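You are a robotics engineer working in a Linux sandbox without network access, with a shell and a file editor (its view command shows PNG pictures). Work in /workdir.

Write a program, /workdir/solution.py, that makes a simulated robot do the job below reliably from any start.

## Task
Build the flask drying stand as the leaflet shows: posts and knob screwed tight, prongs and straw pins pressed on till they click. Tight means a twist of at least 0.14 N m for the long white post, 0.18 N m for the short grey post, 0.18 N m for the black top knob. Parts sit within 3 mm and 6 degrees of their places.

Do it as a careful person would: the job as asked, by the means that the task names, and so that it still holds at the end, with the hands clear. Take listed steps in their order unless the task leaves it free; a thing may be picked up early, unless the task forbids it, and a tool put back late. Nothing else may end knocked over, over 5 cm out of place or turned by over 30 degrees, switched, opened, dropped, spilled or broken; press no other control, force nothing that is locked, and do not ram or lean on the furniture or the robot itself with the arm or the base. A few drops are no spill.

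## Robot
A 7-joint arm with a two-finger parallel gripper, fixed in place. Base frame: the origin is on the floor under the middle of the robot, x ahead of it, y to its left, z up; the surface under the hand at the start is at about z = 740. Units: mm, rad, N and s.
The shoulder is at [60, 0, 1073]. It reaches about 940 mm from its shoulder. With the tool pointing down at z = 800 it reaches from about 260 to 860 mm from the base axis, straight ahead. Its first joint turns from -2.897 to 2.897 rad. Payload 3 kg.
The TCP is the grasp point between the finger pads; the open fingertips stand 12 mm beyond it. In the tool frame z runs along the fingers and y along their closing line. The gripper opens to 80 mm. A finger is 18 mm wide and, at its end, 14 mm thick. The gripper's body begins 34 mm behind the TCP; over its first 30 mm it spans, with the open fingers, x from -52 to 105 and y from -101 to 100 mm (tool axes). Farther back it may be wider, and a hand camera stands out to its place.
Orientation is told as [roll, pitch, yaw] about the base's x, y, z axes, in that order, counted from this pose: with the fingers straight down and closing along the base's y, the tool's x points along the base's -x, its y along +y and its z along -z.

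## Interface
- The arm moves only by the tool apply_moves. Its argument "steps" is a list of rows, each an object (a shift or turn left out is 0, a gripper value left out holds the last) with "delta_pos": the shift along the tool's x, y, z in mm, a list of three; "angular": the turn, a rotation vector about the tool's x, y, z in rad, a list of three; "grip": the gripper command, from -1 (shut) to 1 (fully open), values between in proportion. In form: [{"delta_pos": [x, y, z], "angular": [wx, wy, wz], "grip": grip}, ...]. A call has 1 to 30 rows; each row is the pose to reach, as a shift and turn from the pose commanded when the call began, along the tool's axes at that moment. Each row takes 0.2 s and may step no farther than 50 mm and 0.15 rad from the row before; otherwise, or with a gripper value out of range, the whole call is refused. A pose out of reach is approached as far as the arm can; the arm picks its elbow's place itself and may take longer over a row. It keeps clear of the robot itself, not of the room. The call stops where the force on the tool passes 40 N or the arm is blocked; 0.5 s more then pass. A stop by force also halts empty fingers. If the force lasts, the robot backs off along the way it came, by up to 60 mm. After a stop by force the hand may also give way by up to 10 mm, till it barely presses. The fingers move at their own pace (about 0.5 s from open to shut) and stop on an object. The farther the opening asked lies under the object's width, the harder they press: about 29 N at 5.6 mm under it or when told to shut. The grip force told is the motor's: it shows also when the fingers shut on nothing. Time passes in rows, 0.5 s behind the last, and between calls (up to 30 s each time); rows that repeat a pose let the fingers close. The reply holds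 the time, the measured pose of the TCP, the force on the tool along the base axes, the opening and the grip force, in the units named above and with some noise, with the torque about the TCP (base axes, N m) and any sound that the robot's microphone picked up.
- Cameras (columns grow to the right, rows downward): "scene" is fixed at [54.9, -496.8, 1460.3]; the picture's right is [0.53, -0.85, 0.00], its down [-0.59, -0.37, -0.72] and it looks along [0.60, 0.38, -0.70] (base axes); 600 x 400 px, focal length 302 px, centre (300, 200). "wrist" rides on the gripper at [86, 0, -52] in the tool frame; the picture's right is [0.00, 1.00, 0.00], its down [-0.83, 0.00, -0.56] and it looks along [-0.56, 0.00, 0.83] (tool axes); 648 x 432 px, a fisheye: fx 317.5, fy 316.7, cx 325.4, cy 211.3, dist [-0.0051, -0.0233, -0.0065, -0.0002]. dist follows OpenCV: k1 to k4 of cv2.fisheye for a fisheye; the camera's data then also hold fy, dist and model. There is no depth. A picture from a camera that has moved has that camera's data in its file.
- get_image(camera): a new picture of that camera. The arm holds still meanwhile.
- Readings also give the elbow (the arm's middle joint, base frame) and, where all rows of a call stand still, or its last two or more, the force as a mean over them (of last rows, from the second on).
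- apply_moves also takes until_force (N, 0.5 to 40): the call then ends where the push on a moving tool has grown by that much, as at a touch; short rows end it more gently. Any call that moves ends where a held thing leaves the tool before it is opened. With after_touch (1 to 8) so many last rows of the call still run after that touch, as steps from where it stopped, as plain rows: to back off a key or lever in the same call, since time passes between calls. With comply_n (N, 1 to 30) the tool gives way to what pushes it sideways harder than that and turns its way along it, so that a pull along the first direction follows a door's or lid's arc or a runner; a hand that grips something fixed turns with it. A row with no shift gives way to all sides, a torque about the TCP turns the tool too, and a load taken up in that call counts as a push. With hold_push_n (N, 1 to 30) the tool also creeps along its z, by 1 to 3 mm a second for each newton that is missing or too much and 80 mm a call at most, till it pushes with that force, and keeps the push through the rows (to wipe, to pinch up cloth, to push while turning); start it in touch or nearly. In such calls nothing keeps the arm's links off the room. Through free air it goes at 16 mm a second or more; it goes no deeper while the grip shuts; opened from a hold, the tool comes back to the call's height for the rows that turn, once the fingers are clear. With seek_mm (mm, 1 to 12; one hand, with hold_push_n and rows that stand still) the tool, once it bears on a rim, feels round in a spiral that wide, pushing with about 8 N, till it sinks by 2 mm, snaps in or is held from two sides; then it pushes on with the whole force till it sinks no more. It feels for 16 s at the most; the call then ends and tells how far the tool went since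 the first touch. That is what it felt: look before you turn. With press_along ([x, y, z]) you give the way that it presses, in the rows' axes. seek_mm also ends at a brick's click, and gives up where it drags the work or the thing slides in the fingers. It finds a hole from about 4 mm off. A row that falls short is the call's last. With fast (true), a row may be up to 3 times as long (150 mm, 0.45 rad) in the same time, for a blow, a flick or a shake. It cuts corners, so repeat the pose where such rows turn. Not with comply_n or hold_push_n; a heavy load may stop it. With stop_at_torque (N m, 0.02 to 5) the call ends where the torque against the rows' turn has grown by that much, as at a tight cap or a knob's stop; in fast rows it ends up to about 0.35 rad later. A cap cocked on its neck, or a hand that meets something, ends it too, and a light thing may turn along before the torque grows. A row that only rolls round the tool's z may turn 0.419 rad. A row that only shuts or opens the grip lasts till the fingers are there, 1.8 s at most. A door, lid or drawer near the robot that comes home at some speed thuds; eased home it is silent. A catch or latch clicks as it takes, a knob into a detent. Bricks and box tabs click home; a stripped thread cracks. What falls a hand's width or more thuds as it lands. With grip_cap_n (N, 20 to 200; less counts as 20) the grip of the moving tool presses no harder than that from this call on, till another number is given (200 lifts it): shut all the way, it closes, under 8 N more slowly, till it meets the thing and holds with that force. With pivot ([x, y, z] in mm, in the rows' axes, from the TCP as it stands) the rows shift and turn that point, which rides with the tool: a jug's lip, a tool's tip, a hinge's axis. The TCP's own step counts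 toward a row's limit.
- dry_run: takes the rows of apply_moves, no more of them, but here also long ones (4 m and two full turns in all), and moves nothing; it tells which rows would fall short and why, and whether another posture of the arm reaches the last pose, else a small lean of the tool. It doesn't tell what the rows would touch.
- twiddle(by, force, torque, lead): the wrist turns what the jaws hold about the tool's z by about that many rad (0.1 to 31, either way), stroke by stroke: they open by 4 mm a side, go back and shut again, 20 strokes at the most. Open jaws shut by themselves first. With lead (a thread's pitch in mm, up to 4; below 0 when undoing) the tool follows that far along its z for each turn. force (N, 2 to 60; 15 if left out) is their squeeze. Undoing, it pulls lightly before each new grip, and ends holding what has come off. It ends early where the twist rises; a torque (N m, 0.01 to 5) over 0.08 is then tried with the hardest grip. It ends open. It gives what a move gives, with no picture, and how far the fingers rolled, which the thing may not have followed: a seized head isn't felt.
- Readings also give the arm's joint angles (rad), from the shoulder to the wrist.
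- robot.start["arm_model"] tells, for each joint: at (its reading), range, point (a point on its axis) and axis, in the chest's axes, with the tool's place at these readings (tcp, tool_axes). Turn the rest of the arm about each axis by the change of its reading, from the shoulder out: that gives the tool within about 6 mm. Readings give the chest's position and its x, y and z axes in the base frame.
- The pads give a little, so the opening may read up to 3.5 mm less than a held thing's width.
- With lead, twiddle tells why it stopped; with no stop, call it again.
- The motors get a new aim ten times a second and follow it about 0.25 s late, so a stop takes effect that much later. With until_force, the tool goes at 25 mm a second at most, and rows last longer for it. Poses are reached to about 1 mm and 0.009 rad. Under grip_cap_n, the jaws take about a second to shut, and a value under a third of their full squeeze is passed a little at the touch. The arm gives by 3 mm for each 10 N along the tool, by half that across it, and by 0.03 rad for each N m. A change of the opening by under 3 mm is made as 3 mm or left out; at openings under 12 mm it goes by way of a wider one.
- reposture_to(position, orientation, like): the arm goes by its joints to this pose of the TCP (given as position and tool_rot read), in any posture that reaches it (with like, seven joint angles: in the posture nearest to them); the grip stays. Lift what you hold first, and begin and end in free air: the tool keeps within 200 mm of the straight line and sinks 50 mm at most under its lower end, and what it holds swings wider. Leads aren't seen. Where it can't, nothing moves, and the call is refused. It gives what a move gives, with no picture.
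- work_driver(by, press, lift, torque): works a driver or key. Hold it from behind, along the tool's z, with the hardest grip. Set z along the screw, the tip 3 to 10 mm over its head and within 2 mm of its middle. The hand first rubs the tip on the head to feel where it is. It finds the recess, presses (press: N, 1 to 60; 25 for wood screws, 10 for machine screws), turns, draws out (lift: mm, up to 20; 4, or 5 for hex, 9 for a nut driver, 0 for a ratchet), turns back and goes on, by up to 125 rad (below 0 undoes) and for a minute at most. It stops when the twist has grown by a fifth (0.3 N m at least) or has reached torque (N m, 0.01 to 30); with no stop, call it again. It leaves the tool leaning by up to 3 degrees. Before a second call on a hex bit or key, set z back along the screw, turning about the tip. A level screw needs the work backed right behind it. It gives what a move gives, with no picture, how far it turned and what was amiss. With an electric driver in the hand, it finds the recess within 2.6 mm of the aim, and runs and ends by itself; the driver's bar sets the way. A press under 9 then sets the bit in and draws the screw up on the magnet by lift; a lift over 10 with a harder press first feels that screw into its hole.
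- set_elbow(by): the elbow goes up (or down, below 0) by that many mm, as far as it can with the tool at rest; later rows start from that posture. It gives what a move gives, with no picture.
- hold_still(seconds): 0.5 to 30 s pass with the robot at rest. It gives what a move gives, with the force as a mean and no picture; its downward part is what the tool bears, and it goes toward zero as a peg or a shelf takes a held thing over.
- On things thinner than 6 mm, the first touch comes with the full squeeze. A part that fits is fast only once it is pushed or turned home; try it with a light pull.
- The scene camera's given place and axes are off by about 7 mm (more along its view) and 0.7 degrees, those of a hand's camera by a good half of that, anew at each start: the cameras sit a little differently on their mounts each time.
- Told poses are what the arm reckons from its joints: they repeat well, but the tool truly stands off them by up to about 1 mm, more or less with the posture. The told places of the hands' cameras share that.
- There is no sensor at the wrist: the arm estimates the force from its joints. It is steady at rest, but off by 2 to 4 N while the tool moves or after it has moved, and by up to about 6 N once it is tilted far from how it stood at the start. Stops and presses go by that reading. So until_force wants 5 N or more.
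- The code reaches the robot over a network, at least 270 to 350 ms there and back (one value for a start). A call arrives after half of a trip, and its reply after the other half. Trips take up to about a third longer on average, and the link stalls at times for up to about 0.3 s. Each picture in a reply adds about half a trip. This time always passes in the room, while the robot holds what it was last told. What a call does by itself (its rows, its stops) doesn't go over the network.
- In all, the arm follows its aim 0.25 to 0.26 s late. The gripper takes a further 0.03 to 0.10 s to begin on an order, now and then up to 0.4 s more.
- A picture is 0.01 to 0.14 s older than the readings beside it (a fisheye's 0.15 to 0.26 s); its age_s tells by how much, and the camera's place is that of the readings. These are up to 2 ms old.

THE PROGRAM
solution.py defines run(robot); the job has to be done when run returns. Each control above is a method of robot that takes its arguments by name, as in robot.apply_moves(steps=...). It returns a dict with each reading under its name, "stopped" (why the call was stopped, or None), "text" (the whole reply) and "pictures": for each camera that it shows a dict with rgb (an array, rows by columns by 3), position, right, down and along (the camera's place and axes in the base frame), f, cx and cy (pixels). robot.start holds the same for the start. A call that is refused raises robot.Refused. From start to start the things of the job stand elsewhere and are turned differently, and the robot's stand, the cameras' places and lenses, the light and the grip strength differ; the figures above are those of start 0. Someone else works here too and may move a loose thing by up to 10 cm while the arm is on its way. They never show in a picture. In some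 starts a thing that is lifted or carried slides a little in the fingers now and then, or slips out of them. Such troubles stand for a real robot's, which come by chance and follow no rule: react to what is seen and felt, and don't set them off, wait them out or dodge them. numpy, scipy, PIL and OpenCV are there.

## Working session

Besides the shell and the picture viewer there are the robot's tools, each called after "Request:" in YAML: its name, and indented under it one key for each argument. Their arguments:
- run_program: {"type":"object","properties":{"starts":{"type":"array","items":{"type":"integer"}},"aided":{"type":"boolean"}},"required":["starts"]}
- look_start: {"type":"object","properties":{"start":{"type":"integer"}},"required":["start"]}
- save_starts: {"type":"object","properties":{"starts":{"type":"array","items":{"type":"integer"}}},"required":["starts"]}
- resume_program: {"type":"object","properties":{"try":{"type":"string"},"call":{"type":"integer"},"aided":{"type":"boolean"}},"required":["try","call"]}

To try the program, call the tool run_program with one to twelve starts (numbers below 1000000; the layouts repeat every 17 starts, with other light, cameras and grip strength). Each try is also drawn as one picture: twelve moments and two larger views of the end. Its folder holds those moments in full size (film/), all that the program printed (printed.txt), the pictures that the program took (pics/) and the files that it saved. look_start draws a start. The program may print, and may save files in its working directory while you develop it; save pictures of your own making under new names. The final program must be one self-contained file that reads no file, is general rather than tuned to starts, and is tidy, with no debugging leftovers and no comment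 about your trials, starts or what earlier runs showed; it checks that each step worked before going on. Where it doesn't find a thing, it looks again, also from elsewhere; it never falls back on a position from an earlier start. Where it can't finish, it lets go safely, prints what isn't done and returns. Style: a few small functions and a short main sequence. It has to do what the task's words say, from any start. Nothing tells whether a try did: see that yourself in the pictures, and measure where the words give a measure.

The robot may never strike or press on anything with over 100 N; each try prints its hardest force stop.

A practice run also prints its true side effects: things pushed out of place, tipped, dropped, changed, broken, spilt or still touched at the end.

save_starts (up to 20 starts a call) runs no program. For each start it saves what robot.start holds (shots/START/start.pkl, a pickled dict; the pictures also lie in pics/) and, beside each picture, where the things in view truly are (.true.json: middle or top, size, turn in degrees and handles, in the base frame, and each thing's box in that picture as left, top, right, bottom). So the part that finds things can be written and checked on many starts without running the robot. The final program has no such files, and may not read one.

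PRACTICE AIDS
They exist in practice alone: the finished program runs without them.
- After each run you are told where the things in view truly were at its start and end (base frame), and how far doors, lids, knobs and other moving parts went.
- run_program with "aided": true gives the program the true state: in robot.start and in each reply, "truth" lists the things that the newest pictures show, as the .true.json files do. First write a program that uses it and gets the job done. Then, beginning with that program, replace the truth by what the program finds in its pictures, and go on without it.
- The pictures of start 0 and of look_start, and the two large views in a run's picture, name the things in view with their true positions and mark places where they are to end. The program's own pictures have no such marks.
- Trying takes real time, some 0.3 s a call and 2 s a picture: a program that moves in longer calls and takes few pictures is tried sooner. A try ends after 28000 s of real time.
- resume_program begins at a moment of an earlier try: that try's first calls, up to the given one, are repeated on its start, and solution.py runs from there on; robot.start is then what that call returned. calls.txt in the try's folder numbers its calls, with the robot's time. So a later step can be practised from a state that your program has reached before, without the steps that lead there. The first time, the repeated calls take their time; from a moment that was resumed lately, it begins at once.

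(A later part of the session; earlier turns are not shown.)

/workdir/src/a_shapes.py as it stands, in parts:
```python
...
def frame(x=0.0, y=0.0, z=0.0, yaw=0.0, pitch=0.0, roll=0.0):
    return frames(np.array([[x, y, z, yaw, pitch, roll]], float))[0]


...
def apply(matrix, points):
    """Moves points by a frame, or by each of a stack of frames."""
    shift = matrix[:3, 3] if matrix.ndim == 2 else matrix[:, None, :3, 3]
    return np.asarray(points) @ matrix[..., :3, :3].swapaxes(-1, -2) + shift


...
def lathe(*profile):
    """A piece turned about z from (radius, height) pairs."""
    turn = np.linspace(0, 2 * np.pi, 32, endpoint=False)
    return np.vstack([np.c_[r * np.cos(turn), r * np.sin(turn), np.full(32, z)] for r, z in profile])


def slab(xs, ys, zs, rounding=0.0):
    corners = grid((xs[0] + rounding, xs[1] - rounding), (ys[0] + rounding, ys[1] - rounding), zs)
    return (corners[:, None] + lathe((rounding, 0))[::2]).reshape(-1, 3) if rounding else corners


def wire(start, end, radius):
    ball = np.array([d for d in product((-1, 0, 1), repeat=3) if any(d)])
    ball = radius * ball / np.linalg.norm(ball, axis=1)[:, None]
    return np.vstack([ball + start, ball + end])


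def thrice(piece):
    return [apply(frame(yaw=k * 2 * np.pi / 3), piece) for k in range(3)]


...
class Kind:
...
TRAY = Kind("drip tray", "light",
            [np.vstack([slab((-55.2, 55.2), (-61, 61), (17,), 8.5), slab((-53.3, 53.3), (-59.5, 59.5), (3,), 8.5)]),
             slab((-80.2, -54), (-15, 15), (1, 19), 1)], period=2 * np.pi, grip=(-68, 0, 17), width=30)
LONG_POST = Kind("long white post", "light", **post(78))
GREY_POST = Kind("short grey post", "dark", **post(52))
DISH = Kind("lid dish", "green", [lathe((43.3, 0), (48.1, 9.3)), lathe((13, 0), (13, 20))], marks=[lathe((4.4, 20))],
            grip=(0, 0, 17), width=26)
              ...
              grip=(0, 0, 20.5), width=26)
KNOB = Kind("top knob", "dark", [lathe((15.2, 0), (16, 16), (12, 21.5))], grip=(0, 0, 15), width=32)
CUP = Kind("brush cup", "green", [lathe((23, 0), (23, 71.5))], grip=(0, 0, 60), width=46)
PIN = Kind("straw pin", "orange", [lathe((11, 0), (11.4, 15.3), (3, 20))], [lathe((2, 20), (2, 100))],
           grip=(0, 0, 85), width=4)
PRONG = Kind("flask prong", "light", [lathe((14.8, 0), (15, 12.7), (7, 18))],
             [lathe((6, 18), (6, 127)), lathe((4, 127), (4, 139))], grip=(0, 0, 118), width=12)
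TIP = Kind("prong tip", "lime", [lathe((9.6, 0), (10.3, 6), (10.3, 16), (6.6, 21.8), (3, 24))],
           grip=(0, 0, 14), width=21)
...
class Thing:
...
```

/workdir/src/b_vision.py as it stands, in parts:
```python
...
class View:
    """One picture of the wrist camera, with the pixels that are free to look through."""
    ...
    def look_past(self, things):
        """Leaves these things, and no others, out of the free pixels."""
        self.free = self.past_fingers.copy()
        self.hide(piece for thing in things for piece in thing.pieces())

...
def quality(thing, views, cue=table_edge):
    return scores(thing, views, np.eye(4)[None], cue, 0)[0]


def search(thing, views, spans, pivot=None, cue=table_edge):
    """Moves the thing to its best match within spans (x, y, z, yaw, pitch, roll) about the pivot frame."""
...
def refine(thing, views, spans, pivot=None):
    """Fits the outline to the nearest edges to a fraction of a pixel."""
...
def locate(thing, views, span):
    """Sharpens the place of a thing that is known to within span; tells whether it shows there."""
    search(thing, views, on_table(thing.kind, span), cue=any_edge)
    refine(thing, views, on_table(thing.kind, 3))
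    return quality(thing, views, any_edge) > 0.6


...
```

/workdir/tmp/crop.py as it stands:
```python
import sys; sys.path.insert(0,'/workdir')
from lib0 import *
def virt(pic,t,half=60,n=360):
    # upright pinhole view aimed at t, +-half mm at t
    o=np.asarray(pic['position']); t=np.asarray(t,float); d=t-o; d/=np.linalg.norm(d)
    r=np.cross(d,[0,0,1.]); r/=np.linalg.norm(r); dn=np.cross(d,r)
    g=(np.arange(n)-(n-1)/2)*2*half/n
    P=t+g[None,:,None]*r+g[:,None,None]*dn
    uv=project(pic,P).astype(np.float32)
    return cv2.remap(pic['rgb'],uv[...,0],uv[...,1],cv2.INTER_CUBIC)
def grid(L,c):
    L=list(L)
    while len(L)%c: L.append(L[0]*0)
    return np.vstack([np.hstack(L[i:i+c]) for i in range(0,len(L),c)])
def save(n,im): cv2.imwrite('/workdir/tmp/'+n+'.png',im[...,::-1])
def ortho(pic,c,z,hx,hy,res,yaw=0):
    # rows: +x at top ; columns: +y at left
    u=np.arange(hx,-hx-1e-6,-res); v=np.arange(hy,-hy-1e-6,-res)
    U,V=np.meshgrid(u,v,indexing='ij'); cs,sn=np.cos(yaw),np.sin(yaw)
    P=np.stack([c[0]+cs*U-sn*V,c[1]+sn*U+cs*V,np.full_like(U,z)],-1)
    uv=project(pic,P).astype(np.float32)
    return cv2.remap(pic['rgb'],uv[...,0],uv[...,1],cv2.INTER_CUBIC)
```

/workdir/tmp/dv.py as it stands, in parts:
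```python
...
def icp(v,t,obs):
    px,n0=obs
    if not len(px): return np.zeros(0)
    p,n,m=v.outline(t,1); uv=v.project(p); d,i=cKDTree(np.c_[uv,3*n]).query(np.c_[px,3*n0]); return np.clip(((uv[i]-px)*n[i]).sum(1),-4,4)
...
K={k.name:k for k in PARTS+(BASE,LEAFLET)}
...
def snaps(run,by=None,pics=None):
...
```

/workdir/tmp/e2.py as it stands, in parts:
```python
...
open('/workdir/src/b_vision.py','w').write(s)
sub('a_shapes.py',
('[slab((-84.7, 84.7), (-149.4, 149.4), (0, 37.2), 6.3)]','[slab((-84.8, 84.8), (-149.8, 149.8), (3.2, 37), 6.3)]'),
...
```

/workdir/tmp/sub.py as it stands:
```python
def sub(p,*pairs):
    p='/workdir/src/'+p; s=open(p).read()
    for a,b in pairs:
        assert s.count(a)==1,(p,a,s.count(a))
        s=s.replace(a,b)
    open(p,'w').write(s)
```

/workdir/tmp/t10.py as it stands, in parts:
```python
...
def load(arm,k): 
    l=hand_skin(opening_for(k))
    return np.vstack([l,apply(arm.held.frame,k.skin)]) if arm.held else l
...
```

```bash
cd /workdir/tmp && cat > t22.py <<'EOF'
# joint shape fit
from dv import *
from scipy.sparse import lil_matrix
R=pickle.load(open('pk0.pkl','rb'))+pickle.load(open('pk1.pkl','rb'))
def mkv(d):
    v=View.__new__(View); v.__dict__.update(d); v.free=cv2.imdecode(d['free'],0); return v
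SH={
'prong tip':(lambda p:([lathe((p[0],0),(p[1],p[2]),(p[3],p[4]),(p[5],p[6]),(p[7],p[8]))],[]),[9.6,10.3,6,10.3,16,6.6,21.8,3,24]),
'flask prong':(lambda p:([lathe((p[0],p[5]),(p[1],p[2]),(p[3],p[4]))],PRONG.faint),[14.8,15,12.7,7,18,0]),
'straw pin':(lambda p:([lathe((p[0],p[5]),(p[1],p[2]),(p[3],p[4]))],PIN.faint),[11,11.4,15.3,3,20,0]),
'brush cup':(lambda p:([lathe((p[0],p[1]),(p[2],p[3]))],[]),[23,0,23,71.5]),
'top knob':(lambda p:([lathe((p[0],p[5]),(p[1],p[2]),(p[3],p[4]))],[]),[15.2,16,16,12,21.5,0]),
'lid dish':(lambda p:([lathe((p[0],p[1]),(p[2],p[3])),lathe((13,0),(13,20))],[]),[43.3,0,48.1,9.3]),
'long white post':(lambda p:([lathe((p[0],p[1]),(p[0],p[2]),(p[3],p[4])),lathe((p[3],14),(p[3],p[5]))],LONG_POST.faint),[14,0,13,11,17.5,77.5]),
'short grey post':(lambda p:([lathe((p[0],p[1]),(p[0],p[2]),(p[3],p[4])),lathe((p[3],14),(p[3],p[5]))],GREY_POST.faint),[14,0,13,11,17.5,51.5]),
'seal hanger':(lambda p:([lathe((13,0),(13,20))]+thrice(wire((-13,0,p[0]),(-p[1],0,p[0]),p[4]))+thrice(wire((-p[1],0,p[0]),(-p[2],0,p[3]),p[4])),[]),[3,40.5,48.5,16.6,1.8]),
'drip tray':(lambda p:([np.vstack([slab((-p[0],p[1]),(-p[2],p[2]),(p[3],),p[4]),slab((-p[5],p[6]),(-p[7],p[7]),(p[8],),p[4])]),slab((-p[9],-54),(-p[10],p[10]),(p[11],p[12]),1)],[]),[55.2,55.2,61,17,8.5,53.3,53.3,59.5,3,80.2,15,1,19]),
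}
def kind_of(name,p):
    k=K[name]; b,f=SH[name][0](p); return Kind(name,k.colour,b,f,k.marks,k.period,k.grip,k.width)
def resid(rec,kind,q):
    T=rec['t']@frame(q[0],q[1],0,q[2]*0.02); hold=np.linalg.inv(rec['G'])@T; hold[1,3]-=apply(hold,kind.grip)[1]
    out=[]
    for a,v,m,f in rec['obs']:
        F=T if a=='t' else v.tool@hold@frame(q[3],q[4],q[5],q[6]*0.02,q[7]*0.02,q[8]*0.02)
        out.append(icp(v,Thing(kind,F),(m[0][::2],m[1][::2])))
    return np.r_[np.hstack(out),q[3:6]*3,q[6:]*10,q[:3]*0.05]
def fit(name,n=14):
    recs=[r for r in R if r['kind']==name]; 
    def ok(r):
        h=[np.linalg.inv(o[1]['tool'])@o[3] for o in r['obs'] if o[0]=='h']; return h and np.abs((r['G']@h[0])[2,3]-740)<2.5
    recs=[r for r in recs if ok(r)]; recs.sort(key=lambda r:r['G'][2,2]*np.sign(r['G'][2,0])+np.sign(r['G'][2,0])); recs=[recs[int(k)] for k in np.unique(np.linspace(0,len(recs)-1,n).round())]
    recs=[dict(r,obs=[(a,mkv(v),m,f) for a,v,m,f in r['obs']]) for r in recs]
    p0=np.array(SH[name][1],float); p=p0.copy(); Q=np.zeros((len(recs),9)); np_=len(p)
    for it in range(6):
        kinds=[kind_of(name,p+0.2*e) for e in np.vstack([np.zeros(np_),np.eye(np_)])]
        rows=[];r0=[]
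        for k,(rec,q) in enumerate(zip(recs,Q)):
            r=resid(rec,kinds[0],q); J=np.zeros((len(r),np_+9*len(recs)))
            if it>0:
                for i in range(np_): J[:,i]=(resid(rec,kinds[i+1],q)-r)/0.2
            for i in range(9): J[:,np_+9*k+i]=(resid(rec,kinds[0],q+0.2*np.eye(9)[i])-r)/0.2
            w=1/np.sqrt(1+(r/0.4)**2); w[-9:]=1; rows.append(np.clip(J,-10,10)*w[:,None]); r0.append(r*w)
        J=np.vstack(rows+[np.eye(np_,np_+9*len(recs))*0.7]); r=np.hstack(r0+[(p-p0)*0.7]); d=np.linalg.lstsq(J,-r,rcond=None)[0]; p+=d[:np_]; Q+=d[np_:].reshape(-1,9)
        if it in(1,5): print(name,len(recs),'rms %.3f'%np.sqrt((r**2).mean()),p,flush=True)
    print(np.c_[[r['G'][2,0] for r in recs],Q].round(1).T)
if __name__=='__main__':
    for n in sys.argv[1:]: fit(n)
EOF
(timeout 560 python t22.py 'prong tip' 'straw pin' 'brush cup' 'top knob' 'lid dish' > o1.txt 2>&1 &) ; timeout 560 python t22.py 'drip tray' 'flask prong' 'long white post' 'short grey post'; cat o1.txt
```

```text
drip tray 8 rms 0.284 [55.53 55.13 60.99 17.07  8.34 53.24 53.3  59.41  2.66 80.14 14.91  1.42 19.18]
drip tray 8 rms 0.251 [55.77 55.01 60.96 17.11  8.16 53.2  53.3  59.4   2.34 80.13 14.84  1.45 19.27]
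[[-0.  -0.  -0.  -0.   0.   0.   0.   0.1]
 [ 0.2  0.1  0.2  0.2  0.1  0.6  0.6  0.2]
 [ 0.  -0.  -0.  -0.   0.  -0.  -0.   0. ]
 [ 0.  -0.  -0.  -0.   0.  -0.  -0.1  0. ]
 [ 0.3 -0.1  0.3  0.2  0.1 -0.9 -0.2 -0.1]
 [ 0.1  0.2  0.2  0.   0.3 -1.1 -1.2 -0.1]
 [ 0.2  0.   0.3  0.2  0.1 -0.1 -0.2 -0.1]
 [-0.  -0.  -0.  -0.  -0.   0.  -0.  -0. ]
 [ 0.   0.   0.   0.   0.   0.1  0.1 -0. ]
 [-0.   0.   0.   0.  -0.  -0.2 -0.2  0. ]]
flask prong 14 rms 0.259 [14.96 15.12 12.41  7.   18.   -0.09]
flask prong 14 rms 0.245 [15.1  15.18 12.27  7.   18.    0.03]
[[-0.3 -0.  -0.  -0.  -0.  -0.   0.   0.   0.   0.   0.   0.   0.3  0.8]
 [ 0.4  0.2 -0.   0.5  0.1  0.2  0.3  0.3  0.1  0.1 -0.4 -0.1 -0.5 -0. ]
 [-0.2  0.  -0.  -0.1 -0.   0.1 -0.1 -0.   0.1 -0.   0.3 -0.   0.2  0. ]
 [ 0.7 -2.6  2.1  2.7  2.8  0.7  0.8 -0.4 -0.4 -2.  -3.7  0.7  0.7  2.8]
 [ 0.4  0.1 -0.2 -0.1 -0.1  0.3  0.2  0.2 -0.2  0.  -0.7 -0.3 -0.  -0.1]
 [ 0.2 -0.4 -0.3 -1.  -0.1 -0.5  0.  -0.1  0.3  0.3  0.  -0.2  0.3  0. ]
 [ 0.1 -0.  -0.1  0.1 -0.   0.   0.2  0.1 -0.1 -0.  -0.3 -0.1  0.1 -0. ]
 [-0.  -0.  -0.  -0.  -0.  -0.  -0.   0.  -0.   0.   0.  -0.   0.   0. ]
 [ 0.   0.  -0.  -0.  -0.   0.   0.   0.  -0.  -0.  -0.  -0.  -0.  -0. ]
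 [-0.   0.   0.   0.   0.   0.  -0.   0.  -0.  -0.   0.   0.  -0.  -0. ]]
long white post 14 rms 0.260 [14.01  0.15 13.05 11.05 17.54 77.41]
long white post 14 rms 0.254 [14.01  0.39 13.16 11.07 17.52 77.4 ]
[[-0.6 -0.  -0.  -0.  -0.  -0.   0.   0.   0.   0.   0.   0.3  0.4  0.4]
 [-0.2 -0.1 -0.1  0.   0.1 -0.1 -0.2 -0.1 -0.1 -0.1 -0.1  0.2  0.2 -0. ]
 [-0.   0.  -0.1 -0.  -0.   0.   0.2 -0.   0.1  0.1 -0.  -0.2 -0.2  0. ]
 [-0.1 -0.6 -0.8  1.6 -0.6  3.3 -1.1 -0.1 -1.2 -2.8 -1.1  4.1  4.2  3.1]
 [-0.3 -0.  -0.   0.   0.3 -0.  -0.2 -0.1 -0.1 -0.2 -0.  -0.2  0.8  0.3]
 [-0.4 -0.2 -0.1  0.   0.1  0.4  0.4  0.  -0.3 -0.3  0.5 -0.7  0.1  0.6]
 [-0.2  0.  -0.1 -0.1  0.2  0.   0.3 -0.1 -0.1 -0.1  0.3 -0.2 -0.2 -0. ]
 [ 0.   0.   0.   0.  -0.   0.  -0.  -0.   0.  -0.   0.  -0.   0.  -0. ]
 [-0.   0.  -0.   0.  -0.  -0.   0.  -0.   0.   0.   0.   0.   0.   0. ]
 [-0.1 -0.1 -0.  -0.   0.   0.1  0.   0.  -0.  -0.1  0.1  0.  -0.  -0. ]]
short grey post 14 rms 0.276 [13.97  0.33 13.24 10.97 17.65 51.54]
short grey post 14 rms 0.268 [13.95  0.61 13.46 10.95 17.9  51.58]
[[-0.1 -0.  -0.  -0.  -0.  -0.  -0.   0.   0.   0.   0.   0.   0.4  0.4]
 [-0.3 -0.2 -0.2 -0.1 -0.2  0.1 -0.1 -0.4 -0.2 -0.1 -0.2 -0.  -0.1  0.3]
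 [-0.1  0.   0.   0.4  0.1 -0.2 -0.   0.2  0.   0.2  0.1 -0.   0.1 -0.1]
 [ 1.6  2.5 -2.7 -2.  -0.2 -0.3  0.   2.9 -0.   0.  -0.7  1.5  0.8  1.2]
 [ 0.   0.3  0.  -0.1 -0.3 -0.1  0.1 -0.5  0.1  0.2  0.   0.1 -0.2  0.2]
 [-0.   0.1  0.4  0.5 -0.5 -0.1  0.1 -0.2 -0.1  0.1  0.1  0.   0.4 -0.4]
 [ 0.1  0.1 -0.3  0.1 -0.2  0.1  0.2  0.1  0.1  0.1 -0.1  0.1  0.2 -0.2]
 [ 0.  -0.  -0.  -0.   0.  -0.  -0.   0.   0.  -0.  -0.   0.   0.  -0. ]
 [-0.   0.  -0.   0.   0.   0.   0.  -0.   0.   0.  -0.   0.  -0.   0. ]
 [ 0.  -0.  -0.  -0.  -0.  -0.   0.   0.  -0.   0.   0.   0.  -0.   0. ]]
prong tip 14 rms 0.292 [ 9.63 10.22  5.33 10.31 16.03  6.52 21.92  3.32 23.84]
prong tip 14 rms 0.300 [ 9.6  10.2   5.26 10.29 16.19  6.37 22.17  4.33 23.41]
[[-0.4 -0.3 -0.  -0.  -0.  -0.  -0.   0.   0.   0.   0.   0.   0.2  0.7]
 [ 0.  -0.   0.1  0.  -0.   0.1  0.2  0.1 -0.   0.1  0.  -0.   0.   0.2]
 [-0.1 -0.  -0.1 -0.  -0.1 -0.1 -0.1 -0.  -0.  -0.  -0.1 -0.1  0.1  0.2]
 [-0.9 -1.3 -0.9 -2.8  3.9 -3.7  0.1  0.4 -2.8 -0.6 -2.2  3.  -1.5 -2.7]
 [ 0.2  0.3  0.6  0.6  0.4 -0.   0.3  0.5  0.4  0.2  0.4 -0.2  0.1  0.3]
 [ 0.1 -0.2  0.   0.3 -0.2 -0.3  0.1  0.4 -0.3  0.   0.   0.8 -0.1 -0. ]
 [-0.2 -0.2  1.   0.3  0.8  0.5  0.7  0.9  0.3  0.5 -0.   0.1  0.2 -0.1]
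 [-0.   0.  -0.  -0.   0.   0.   0.   0.  -0.  -0.   0.  -0.   0.  -0. ]
 [ 0.   0.   0.   0.   0.  -0.   0.   0.   0.   0.   0.  -0.   0.   0. ]
 [-0.   0.   0.  -0.   0.   0.  -0.  -0.   0.  -0.   0.  -0.   0.   0. ]]
straw pin 14 rms 0.292 [10.8  11.42 14.99  3.   20.   -0.58]
straw pin 14 rms 0.295 [10.59 11.4  14.81  3.   20.   -1.02]
[[-0.4 -0.  -0.  -0.  -0.  -0.  -0.   0.   0.   0.   0.   0.   0.1  0.3]
 [ 0.   0.2  0.7 -0.   0.   0.3  0.   0.2 -0.   0.2 -0.1  0.2 -0.3  0.6]
 [ 0.1 -0.1  0.1  0.  -0.   0.  -0.1 -0.   0.2 -0.1 -0.1 -0.  -0.   0.3]
 [ 1.3  2.5 -3.4 -0.8 -6.4  0.6  0.1 -2.3  0.3  4.1  1.1  1.5  3.5  3.6]
 [ 0.4 -0.2  0.6  0.1 -0.1  0.5 -0.3  0.2  0.3  0.1 -0.2 -0.  -0.   0.3]
 [ 0.8 -0.4 -0.5 -0.3 -0.6 -0.5  0.5 -0.4  0.4 -0.5  0.6  0.3  0.8  0.7]
 [-0.2 -0.1  0.2 -0.  -0.1  0.  -0.1 -0.  -0.2  0.  -0.1 -0.1  0.3  0.3]
 [ 0.  -0.  -0.  -0.   0.  -0.   0.   0.   0.   0.   0.   0.   0.  -0. ]
 [ 0.  -0.   0.  -0.   0.   0.  -0.   0.   0.  -0.  -0.  -0.  -0.  -0. ]
 [-0.   0.   0.  -0.   0.   0.  -0.   0.  -0.   0.  -0.  -0.  -0.  -0. ]]
brush cup 12 rms 0.277 [23.    0.25 22.98 71.54]
brush cup 12 rms 0.266 [23.01  0.45 22.97 71.58]
[[-0.4 -0.4 -0.4 -0.4 -0.4 -0.4 -0.4 -0.4 -0.4 -0.4 -0.4 -0. ]
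 [-0.2  0.2 -0.2 -0.1 -0.2 -0.3 -0.2 -0.1 -0.2 -0.1 -0.1 -0.1]
 [-0.1 -0.2  0.1 -0.1  0.1  0.1  0.  -0.1 -0.  -0.1 -0.2 -0. ]
 [-1.3  3.4  0.1 -0.8 -1.2 -1.2  4.  -1.3 -0.7  0.8  0.1  0.4]
 [-0.4 -0.  -0.1  0.  -0.3 -0.4  0.1  0.4 -0.3  0.  -0.5 -0. ]
 [ 0.  -0.7  0.3  0.2  0.1  0.2  0.4 -0.1 -0.1  0.  -0.2 -0.2]
 [ 0.6  0.4 -0.2 -0.1  0.3  0.7  0.2  0.3  0.  -0.4  0.2 -0.4]
 [-0.  -0.  -0.  -0.  -0.   0.   0.  -0.  -0.  -0.  -0.   0. ]
 [ 0.  -0.  -0.   0.   0.  -0.  -0.   0.  -0.  -0.   0.  -0. ]
 [-0.  -0.  -0.  -0.  -0.  -0.   0.1 -0.   0.   0.   0.   0. ]]
top knob 14 rms 0.313 [15.27 16.01 16.12 12.09 21.02 -0.19]
top knob 14 rms 0.292 [15.36 16.03 16.19 12.04 20.77 -0.37]
[[-0.1 -0.1 -0.  -0.  -0.  -0.   0.   0.   0.   0.   0.   0.   0.   0.4]
 [-0.1  0.6  0.3 -0.   0.2  0.3  0.1  0.2  0.5  0.3  0.1  0.6  0.1  0.2]
 [ 0.1 -0.1 -0.1 -0.5 -0.2 -0.1 -0.3 -0.2 -0.1 -0.1 -0.4  0.   0.3  0. ]
 [-0.2 -0.7 -3.1  3.4  1.3  0.4  0.6  1.1 -0.1 -1.3  3.9 -2.   0.9 -1.8]
 [ 0.   0.   0.1  0.2  0.1  0.2 -0.1  0.1  0.3 -0.2 -0.   0.1 -0.2  0.3]
 [ 0.6  0.  -0.2 -0.2  0.  -0.3  0.1 -0.5 -0.1 -0.1  0.   0.2 -0.1 -0.3]
 [ 0.1  0.2 -0.   0.2  0.2  0.2 -0.   0.3 -0.   0.  -0.   0.7  0.  -0.2]
 [ 0.  -0.  -0.   0.   0.  -0.  -0.   0.  -0.   0.   0.   0.   0.   0. ]
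 [-0.   0.   0.   0.   0.   0.  -0.   0.   0.  -0.   0.  -0.  -0.   0. ]
 [-0.   0.   0.   0.  -0.   0.  -0.   0.   0.  -0.  -0.  -0.  -0.   0. ]]
lid dish 14 rms 0.278 [43.8   0.35 48.07  9.42]
lid dish 14 rms 0.255 [44.36  0.9  48.02  9.55]
[[-0.6 -0.  -0.  -0.  -0.  -0.  -0.  -0.  -0.  -0.   0.   0.   0.   0. ]
 [ 0.1 -0.2  0.1 -0.1 -0.2 -0.2 -0.1 -0.1 -0.2 -0.2 -0.1 -0.1 -0.1 -0.1]
 [-0.  -0.   0.1  0.2  0.  -0.   0.   0.   0.   0.   0.   0.   0.1 -0.1]
 [-0.1  0.6  0.2  0.4  0.7  0.4  0.4  0.2 -0.3  0.8 -0.1 -0.3  0.5  0.3]
 [-0.1 -0.5 -0.2 -0.4  0.1  0.1  0.   0.3 -0.2 -0.3  0.6  0.3  0.2  0.1]
 [-0.1  0.  -0.3  0.1  0.1 -0.3  0.8 -0.5  0.1 -0.1 -0.  -0.3 -0.   0.1]
 [-0.1  0.5 -0.7 -0.4 -0.3 -0.5  0.3  0.6 -0.2  0.3  0.1 -0.1 -0.5 -0.6]
 [ 0.   0.  -0.  -0.  -0.  -0.   0.  -0.   0.   0.   0.  -0.  -0.  -0. ]
 [-0.  -0.   0.  -0.  -0.1 -0.   0.  -0.  -0.   0.  -0.   0.  -0.   0. ]
 [-0.  -0.1 -0.1 -0.1 -0.   0.  -0.1 -0.   0.1 -0.   0.   0.1  0.  -0. ]]
```

```bash
cd /workdir/runs && for d in 018_* 020_* 022_*; do echo "== $d: $(grep -c '> pick_up' $d/log.txt) picks"; grep -n -B3 -E "left the tool|slipped" $d/log.txt | grep -E "left the tool" | sed -E 's/ +/ /g' | cut -c1-170; grep -h Setback $d/printed.txt | sort | uniq -c; done 2>&1 | head -120
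```

```text
== 018_start1: 6 picks
== 018_start2: 2 picks
== 018_start3: 4 picks
== 018_start4: 4 picks
== 018_start5: 13 picks
== 018_start6: 4 picks
== 018_start7: 0 picks
== 018_start8: 2 picks
== 020_start1: 27 picks
1227:[ 789 p176 t1424.2] apply 15 [ 720. -197.9 961.1] [ 0.01 0.01 -0.42] F [-0. 1. 0.] Tz 0.0 w 0.0 j [-1.67 -1.22 1.5 0.69] stopped in row 8: the held thing left the to
== 020_start2: 27 picks
== 020_start3: 19 picks
948:[ 600 p126 t1215.6] apply 15 [ 743.8 244. 1005.6] [ 0. -0.01 0.35] F [ 1. -1. 3.] Tz 0.01 w 0.0 j [-0.23 0.15 1.18 -0.08] stopped in row 11: the held thing left the t
== 020_start4: 28 picks
== 020_start7: 9 picks
397:[ 274 p 62 t 637.0] apply 18 [ 604.2 -322.7 1010.7] [ 0. -0. -0.97] F [-2. 2. -1.] Tz 0.03 w 0.0 j [-0.59 0.23 1.03 0.29] stopped in row 9: the held thing left the to
== 020_start8: 23 picks
== 022_start10: 25 picks
      2 Setback: the prong tip does not go on.
== 022_start11: 21 picks
== 022_start12: 7 picks
      2 Setback: the arm met something on its way.
      2 Setback: the drip tray slid in the fingers.
      1 Setback: the tray does not go into its slot.
== 022_start13: 24 picks
170:[ 96 p 29 t 234.0] apply 3 [340.7 379. 785.7] [ 0. -0.11 0.93] F [ 2. 2. -0.] Tz 0.02 w 0.0 j [ 0.06 -0.14 0.13 0.11] stopped in row 1: the held thing left the tool; 
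      1 Setback: the drip tray slid in the fingers.
      1 Setback: the drip tray slipped out of the fingers.
      1 Setback: the lid dish is not where it was.
      1 Setback: the long white post slid in the fingers.
== 022_start14: 20 picks
== 022_start15: 5 picks
      1 Setback: the drip tray is not where it was.
      4 Setback: the drip tray slid in the fingers.
== 022_start16: 21 picks
== 022_start17: 7 picks
234:[ 128 p 38 t 299.8] apply 16 [424.7 275.5 909.3] [-0. -0. 0.63] F [-0. 2. -1.] Tz 0.2 w 0.0 j [-0.5 0. 0.59 0.01] stopped in row 4: the held thing left the tool; the 
      4 Setback: the drip tray slid in the fingers.
      1 Setback: the drip tray slipped out of the fingers.
== 022_start22: 10 picks
      5 Setback: the drip tray slid in the fingers.
== 022_start9: 22 picks
      1 Setback: the prong tip does not go on.
      1 Setback: the prong tip is not where it was.
```

```bash
cd /workdir/tmp && for r in 020_start1 020_start3 020_start7 022_start13 022_start17; do echo == $r; ./before $r "left the tool" 7 | cut -c1-175; done; cat ../runs/020_start3/printed.txt | tail -30; ls ../runs/020_start3 ../runs/020_start3/film
```

```text
== 020_start1
[ 784 p176 t1415.7] < target [ 706.35 -245.89 740. ] 0.0
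[ 785 p176 t1417.8] apply 4 [ 705.9 -245.9 766.5] [ 0. 0. -0.37] F [-2. 1. 0.] Tz 0.17 w 39.1 j [-1.88 -1.45 1.27 0.6 ] 
[ 786 p176 t1419.2] apply 3 [ 706.1 -245.8 754.1] [ 0. 0. -0.37] F [-1. 1. 0.] Tz 0.29 w 39.1 j [-1.9 -1.46 1.26 0.6 ] 
[ 787 p176 t1420.4] apply 1 [ 706. -245.9 754.1] [ 0. 0. -0.37] F [-1. 1. 0.] Tz 0.29 w 19.0 j [-1.9 -1.46 1.26 0.6 ] 
[ 788 p176 t1421.8] apply 3 [ 705.9 -246. 768.9] [ 0. 0. -0.37] F [ 1. 1. -0.] Tz -0.03 w 19.0 j [-1.88 -1.44 1.27 0.6 ] 
[ 788 p176 t1421.8] < fetch -0.5652796455145573 [-0.36 -0.03 14.1 ]
[ 788 p176 t1421.8] > line_up 
[ 789 p176 t1424.2] apply 15 [ 720. -197.9 961.1] [ 0.01 0.01 -0.42] F [-0. 1. 0.] Tz 0.0 w 0.0 j [-1.67 -1.22 1.5 0.69] stopped in row 8: the held thing left the tool; the co
[ 789 p176 t1424.2] ! line_up the prong tip slipped out of the fingers
== 020_start3
[ 597 p126 t1209.0] apply 22 [ 772.8 94.1 1022.7] [-0. -0.01 1. ] F [ 1. 0. 20.] Tz 0.01 w 11.1 j [-0.21 0.14 1.19 -0.94] 
[ 598 p126 t1210.3] apply 3 [ 774.1 95.7 1016.1] [-0. -0.02 1. ] F [ 0. -3. 3.] Tz 0.02 w 11.1 j [-0.21 0.14 1.18 -0.94] stopped in row 2: the force on the tool passed its lim
[ 598 p126 t1210.3] ! line_up the arm did not get through: stopped in row 2: the force on the tool passed its limit at 42 N (the readings are from after the stop); the command
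[ 598 p126 t1210.3] ! carry_out the arm did not get through: stopped in row 2: the force on the tool passed its limit at 42 N (the readings are from after the stop); the comma
[ 598 p126 t1210.3] > recover 
[ 599 p126 t1212.2] apply 5 [ 774.1 95.5 1061. ] [-0.01 -0.02 1. ] F [ 1. -2. -0.] Tz -0.05 w 10.9 j [-0.2 0.13 1.27 -0.93] 
[ 599 p126 t1212.2] > set_aside 
[ 600 p126 t1215.6] apply 15 [ 743.8 244. 1005.6] [ 0. -0.01 0.35] F [ 1. -1. 3.] Tz 0.01 w 0.0 j [-0.23 0.15 1.18 -0.08] stopped in row 11: the held thing left the tool; the 
[ 600 p126 t1215.6] ! set_aside the flask prong slipped out of the fingers
== 020_start7
[ 269 p 62 t 627.5] < target [ 555.83 -382.17 740. ] 1.179
[ 270 p 62 t 629.9] apply 4 [ 556.4 -382.3 772.7] [ 0. -0. -1.18] F [-1. 0. 0.] Tz 0.14 w 44.0 j [-0.46 0.55 0.63 0.18] 
[ 271 p 62 t 631.4] apply 3 [ 556.2 -382.3 761.3] [-0. -0. -1.18] F [-1. 2. 1.] Tz 0.05 w 44.0 j [-0.45 0.56 0.62 0.17] 
[ 272 p 62 t 632.7] apply 1 [ 556.3 -382.3 760.9] [ 0. -0. -1.18] F [-1. 2. 1.] Tz 0.07 w 24.4 j [-0.45 0.56 0.62 0.17] 
[ 273 p 62 t 634.2] apply 3 [ 556. -382.5 775.6] [ 0. -0. -1.18] F [-2. 0. -1.] Tz -0.04 w 24.4 j [-0.46 0.55 0.64 0.18] 
[ 273 p 62 t 634.2] < fetch -0.239284984197365 [ 0.32 0. 20.9 ]
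[ 273 p 62 t 634.2] > line_up 
[ 274 p 62 t 637.0] apply 18 [ 604.2 -322.7 1010.7] [ 0. -0. -0.97] F [-2. 2. -1.] Tz 0.03 w 0.0 j [-0.59 0.23 1.03 0.29] stopped in row 9: the held thing left the tool; the c
[ 274 p 62 t 637.0] ! line_up the seal hanger slipped out of the fingers
== 022_start13
[ 92 p 28 t 226.7] > recover 
[ 93 p 28 t 228.9] apply 4 [510. 80.5 822.2] [-0.01 0. 0.01] F [ 1. 2. -2.] Tz -0.06 w 29.5 j [-0.22 0.14 0.36 0.07] 
[ 93 p 28 t 228.9] > set_aside 
[ 94 p 28 t 232.7] apply 14 [340.7 379. 787.9] [ 0. -0.11 0.93] F [ 2. 2. -0.] Tz -0.06 w 29.6 j [ 0.06 -0.14 0.13 0.11] 
[ 95 p 29 t 232.7] pic
[ 95 p 29 t 232.7] > see_held 
[ 95 p 29 t 232.7] < see_held False [-68.05 -0.3 25.79]
[ 96 p 29 t 234.0] apply 3 [340.7 379. 785.7] [ 0. -0.11 0.93] F [ 2. 2. -0.] Tz 0.02 w 0.0 j [ 0.06 -0.14 0.13 0.11] stopped in row 1: the held thing left the tool; the comma
[ 96 p 29 t 234.0] ! set_aside the drip tray slipped out of the fingers
== 022_start17
[ 123 p 38 t 291.6] < target [480.53 316.19 740. ] 0.631
[ 124 p 38 t 293.9] apply 4 [425.1 276.1 769.1] [-0. 0. 0.63] F [1. 1. 0.] Tz 0.18 w 48.1 j [-0.27 0.43 0.26 -0.3 ] 
[ 125 p 38 t 295.3] apply 3 [425.4 275.9 757.5] [-0. 0. 0.63] F [0. 1. 2.] Tz 0.22 w 48.1 j [-0.24 0.45 0.24 -0.32] 
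[ 126 p 38 t 296.6] apply 1 [425.4 276. 757.5] [-0. 0. 0.63] F [0. 1. 1.] Tz 0.22 w 29.4 j [-0.24 0.45 0.24 -0.32] 
[ 127 p 38 t 298.0] apply 3 [425.3 275.9 772.5] [-0. 0. 0.63] F [ 0. 2. -0.] Tz 0.1 w 29.4 j [-0.28 0.42 0.27 -0.29] 
[ 127 p 38 t 298.0] < fetch 8.125894970767433e-05 [-68.23 0. 17.5 ]
[ 127 p 38 t 298.0] > line_up 
[ 128 p 38 t 299.8] apply 16 [424.7 275.5 909.3] [-0. -0. 0.63] F [-0. 2. -1.] Tz 0.2 w 0.0 j [-0.5 0. 0.59 0.01] stopped in row 4: the held thing left the tool; the commanded
[ 128 p 38 t 299.8] ! line_up the drip tray slipped out of the fingers
Trying again: the drip tray slid in the fingers.
Trying again: the arm did not get through: out of its reach.
Trying again: no straw pin is to be seen.
Trying again: no straw pin is to be seen.
Trying again: the arm did not get through: out of its reach.
Trying again: the arm did not get through: stopped in row 17: the force on the tool passed its limit at 40 N (the readings are from after the stop); the commanded pose is now the measured one.
Trying again: the arm did not get through: stopped in row 16: the force on the tool passed its limit at 42 N (the readings are from after the stop); the commanded pose is now the measured one.
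Trying again: the arm did not get through: out of its reach.
Trying again: the arm did not get through: stopped in row 2: the force on the tool passed its limit at 42 N (the readings are from after the stop); the commanded pose is now the measured one.
Stopped: the flask prong slipped out of the fingers.
Not done: flask prong, flask prong, prong tip, prong tip, prong tip, prong tip.
../runs/020_start3:
calls.txt
film
film.png
log.txt
pics
printed.txt
snaps.pkl
solution.py

../runs/020_start3/film:
00_0s.png
01_40s.png
02_90s.png
03_136s.png
04_197s.png
05_308s.png
06_381s.png
07_527s.png
08_727s.png
09_946s.png
10_1052s.png
11_1219s.png
```

```bash
cd /workdir/tmp && cat > e3.py <<'EOF'
from sub import sub
sub('a_shapes.py',
('''            [np.vstack([slab((-55.2, 55.2), (-61, 61), (17,), 8.5), slab((-53.3, 53.3), (-59.5, 59.5), (3,), 8.5)]),
             slab((-80.2, -54), (-15, 15), (1, 19), 1)]''','''            [np.vstack([slab((-55.7, 55), (-61, 61), (17.1,), 8.2), slab((-53.3, 53.3), (-59.4, 59.4), (2.3,), 8.2)]),
             slab((-80.1, -54), (-14.9, 14.9), (1.5, 19.3), 1)]'''),
('lathe((14.8, 0), (15, 12.7), (7, 18))','lathe((15.1, 0), (15.2, 12.3), (7, 18))'),
('lathe((43.3, 0), (48.1, 9.3))','lathe((44.3, 0.8), (48, 9.5))'),
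('lathe((15.2, 0), (16, 16), (12, 21.5))','lathe((15.4, 0), (16, 16.2), (12, 21))'),
('lathe((11, 0), (11.4, 15.3), (3, 20))','lathe((11, 0), (11.4, 15), (3, 20))'),
('lathe((9.6, 0), (10.3, 6), (10.3, 16), (6.6, 21.8), (3, 24))','lathe((9.6, 0), (10.2, 5.3), (10.3, 16.2), (6.4, 22.2), (3, 24))'))
EOF
python e3.py; cat > t23.py <<'EOF'
from dv import *
R=pickle.load(open('pk0.pkl','rb'))+pickle.load(open('pk1.pkl','rb'))
for r in R:
  if sys.argv[1] not in r['kind']: continue
  kind=K[r['kind']]; S=list(snaps(r['run'],pics=r['pics'])); t=Thing(kind,r['t'])
  for s in S[:2]: s['view'].look_past(s['fixed']+[o for k,o in enumerate(s['loose']) if k!=s['target']])
  locate(t,[S[1]['view']],5); hold=np.linalg.inv(r['G'])@t.frame; hold[1,3]-=apply(hold,kind.grip)[1]
  for s in S[2:3]:
    if not s['held']: continue
    v=s['view']; v.look_past([]); f0=s['tool']@hold; piv=frame(*s['tool'][:3,3],np.arctan2(-s['tool'][0,1],s['tool'][1,1])); q0=quality(Thing(kind,f0),[v],any_edge)
    a=Thing(kind,f0); search(a,[v],(3,2.1,0,0,0,0),piv,any_edge); refine(a,[v],(1.5,1,0,0.03*bool(kind.period),0,0),piv); qa=quality(a,[v],any_edge)
    b=Thing(kind,frame(z=-8)@f0); search(b,[v],(3,1,9,0,0,0),piv,any_edge); refine(b,[v],(1.5,1,3,0.03*bool(kind.period),0.02,0),piv); qb=quality(b,[v],any_edge)
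    inv=np.linalg.inv(piv); d=lambda x:(inv@x.frame)[:3,3]-(inv@f0)[:3,3]
    if len(sys.argv)>2 and abs(d(b)[2])<1.5 and qa>0.7 and np.abs(d(a)).max()<1.2: continue
    print('%-12s %3d %-10s p%5.2f q0 %.2f xy'%(r['run'],s['pic'],kind.name[-10:],r['G'][2,0],q0),d(a)[:2].round(1),'%.2f'%qa,' xyz',d(b).round(1),'tilt %.2f'%np.arcsin((inv@b.frame)[0,2]),'%.2f'%qb,'<<<' if qb>max(qa+0.08,0.65) else '')
EOF
(python t23.py '' x > o1.txt 2>&1 &); python t23.py tray
```

```text
020_start1    19 drip tray  p 0.00 q0 0.77 xy [0.1 1. ] 0.80  xyz [1.  1.1 0.1] tilt -0.01 0.82 
020_start7    31 drip tray  p-0.00 q0 0.78 xy [1. 0.] 0.83  xyz [0.7 0.  0.1] tilt 0.00 0.83 
022_start11   25 drip tray  p-0.00 q0 0.61 xy [ 1.5 -0.5] 0.83  xyz [ 1.6 -0.5  0.1] tilt -0.00 0.83 
022_start15   13 drip tray  p 0.00 q0 0.34 xy [-1.7  0.3] 0.82  xyz [-0.9  0.4 -0.3] tilt -0.01 0.82 
022_start15   31 drip tray  p-0.00 q0 0.81 xy [-0.3  0. ] 0.81  xyz [ 0.3 -0.1  0.1] tilt -0.01 0.82 
022_start15   41 drip tray  p-0.00 q0 0.78 xy [-0.7 -0.1] 0.81  xyz [-0.1 -0.   0.4] tilt -0.02 0.82 
022_start15   51 drip tray  p-0.00 q0 0.80 xy [-0.1  0.1] 0.81  xyz [0.2 0.1 0.3] tilt -0.01 0.81 
020_start2    16 drip tray  p-0.00 q0 0.86 xy [-0.6  0.2] 0.87  xyz [-0.5  0.2  0.1] tilt -0.00 0.87 
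020_start8    16 drip tray  p-0.00 q0 0.82 xy [-0.3 -0.4] 0.82  xyz [ 0.1 -0.4 -0.3] tilt -0.00 0.83 
022_start12   19 drip tray  p 0.00 q0 0.76 xy [-0.6  0.2] 0.79  xyz [ 0.1  0.4 -0.8] tilt 0.00 0.79 
022_start12   41 drip tray  p-0.00 q0 0.78 xy [-0.2 -0.2] 0.78  xyz [ 1.1  0.1 -1. ] tilt -0.00 0.78 
022_start12  103 drip tray  p 0.08 q0 0.87 xy [-0.4 -0.1] 0.90  xyz [ 0.3 -0.6  1.6] tilt -0.03 0.90 
022_start16   22 drip tray  p 0.00 q0 0.39 xy [-1.6  0.8] 0.86  xyz [-1.1  0.9 -0.2] tilt -0.01 0.85 
020_start3    22 drip tray  p-0.00 q0 0.34 xy [-2.8  2.1] 0.61  xyz [-0.3 -1.3 -3.9] tilt -0.04 0.96 <<<
020_start3    32 drip tray  p-0.00 q0 0.77 xy [0.7 0.6] 0.82  xyz [ 1.5  0.7 -0.2] tilt -0.01 0.84 
022_start9    19 drip tray  p 0.00 q0 0.80 xy [-0.6  0.3] 0.83  xyz [ 0.1  0.2 -0.3] tilt -0.00 0.83 
022_start13   27 drip tray  p 0.00 q0 0.73 xy [-0.1  0.1] 0.73  xyz [ 0.7  0.3 -6.9] tilt 0.07 0.77 
022_start13   38 drip tray  p-0.00 q0 0.77 xy [-0.1  0.7] 0.78  xyz [ 1.   1.  -0.9] tilt -0.00 0.77 
022_start17   19 drip tray  p-0.00 q0 0.31 xy [-1.9  0.5] 0.82  xyz [-1.9  0.5 -0.6] tilt 0.01 0.82 
022_start17   29 drip tray  p-0.00 q0 0.82 xy [-0.1 -0.3] 0.82  xyz [-0.8 -0.   0.4] tilt 0.00 0.82 
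022_start17   47 drip tray  p 0.00 q0 0.75 xy [-0.7 -0.5] 0.80  xyz [-1.1 -0.2  0.2] tilt 0.00 0.81 
022_start17   57 drip tray  p 0.00 q0 0.66 xy [-1.1 -0.3] 0.87  xyz [-1.3 -0.3 -0.2] tilt 0.00 0.86 
020_start4    19 drip tray  p 0.00 q0 0.69 xy [0.2 1.5] 0.93  xyz [ 0.4  1.5 -0.3] tilt -0.01 0.94 
022_start10   25 drip tray  p 0.08 q0 0.85 xy [-0.6  0.3] 0.90  xyz [0.1 0.4 0.6] tilt -0.02 0.90 
022_start14   19 drip tray  p 0.00 q0 0.53 xy [1.  1.8] 0.94  xyz [0.7 1.7 0. ] tilt -0.00 0.94 
022_start22   28 drip tray  p-0.00 q0 0.57 xy [-1.2 -0. ] 0.81  xyz [-0.7  0.  -0.5] tilt -0.00 0.80 
022_start22   38 drip tray  p-0.00 q0 0.78 xy [ 0.5 -0.1] 0.81  xyz [ 0.7 -0.1  0.4] tilt -0.01 0.80 
022_start22   49 drip tray  p-0.00 q0 0.80 xy [ 0.1 -0.5] 0.80  xyz [ 0.6 -0.6  0.2] tilt -0.01 0.81 
022_start22   60 drip tray  p-0.00 q0 0.76 xy [0.6 0.1] 0.80  xyz [0.9 0.1 0. ] tilt -0.00 0.80 
022_start22   70 drip tray  p 0.00 q0 0.76 xy [-0.3 -0.1] 0.76  xyz [-0.3 -0.1 -4. ] tilt 0.05 0.79 
```

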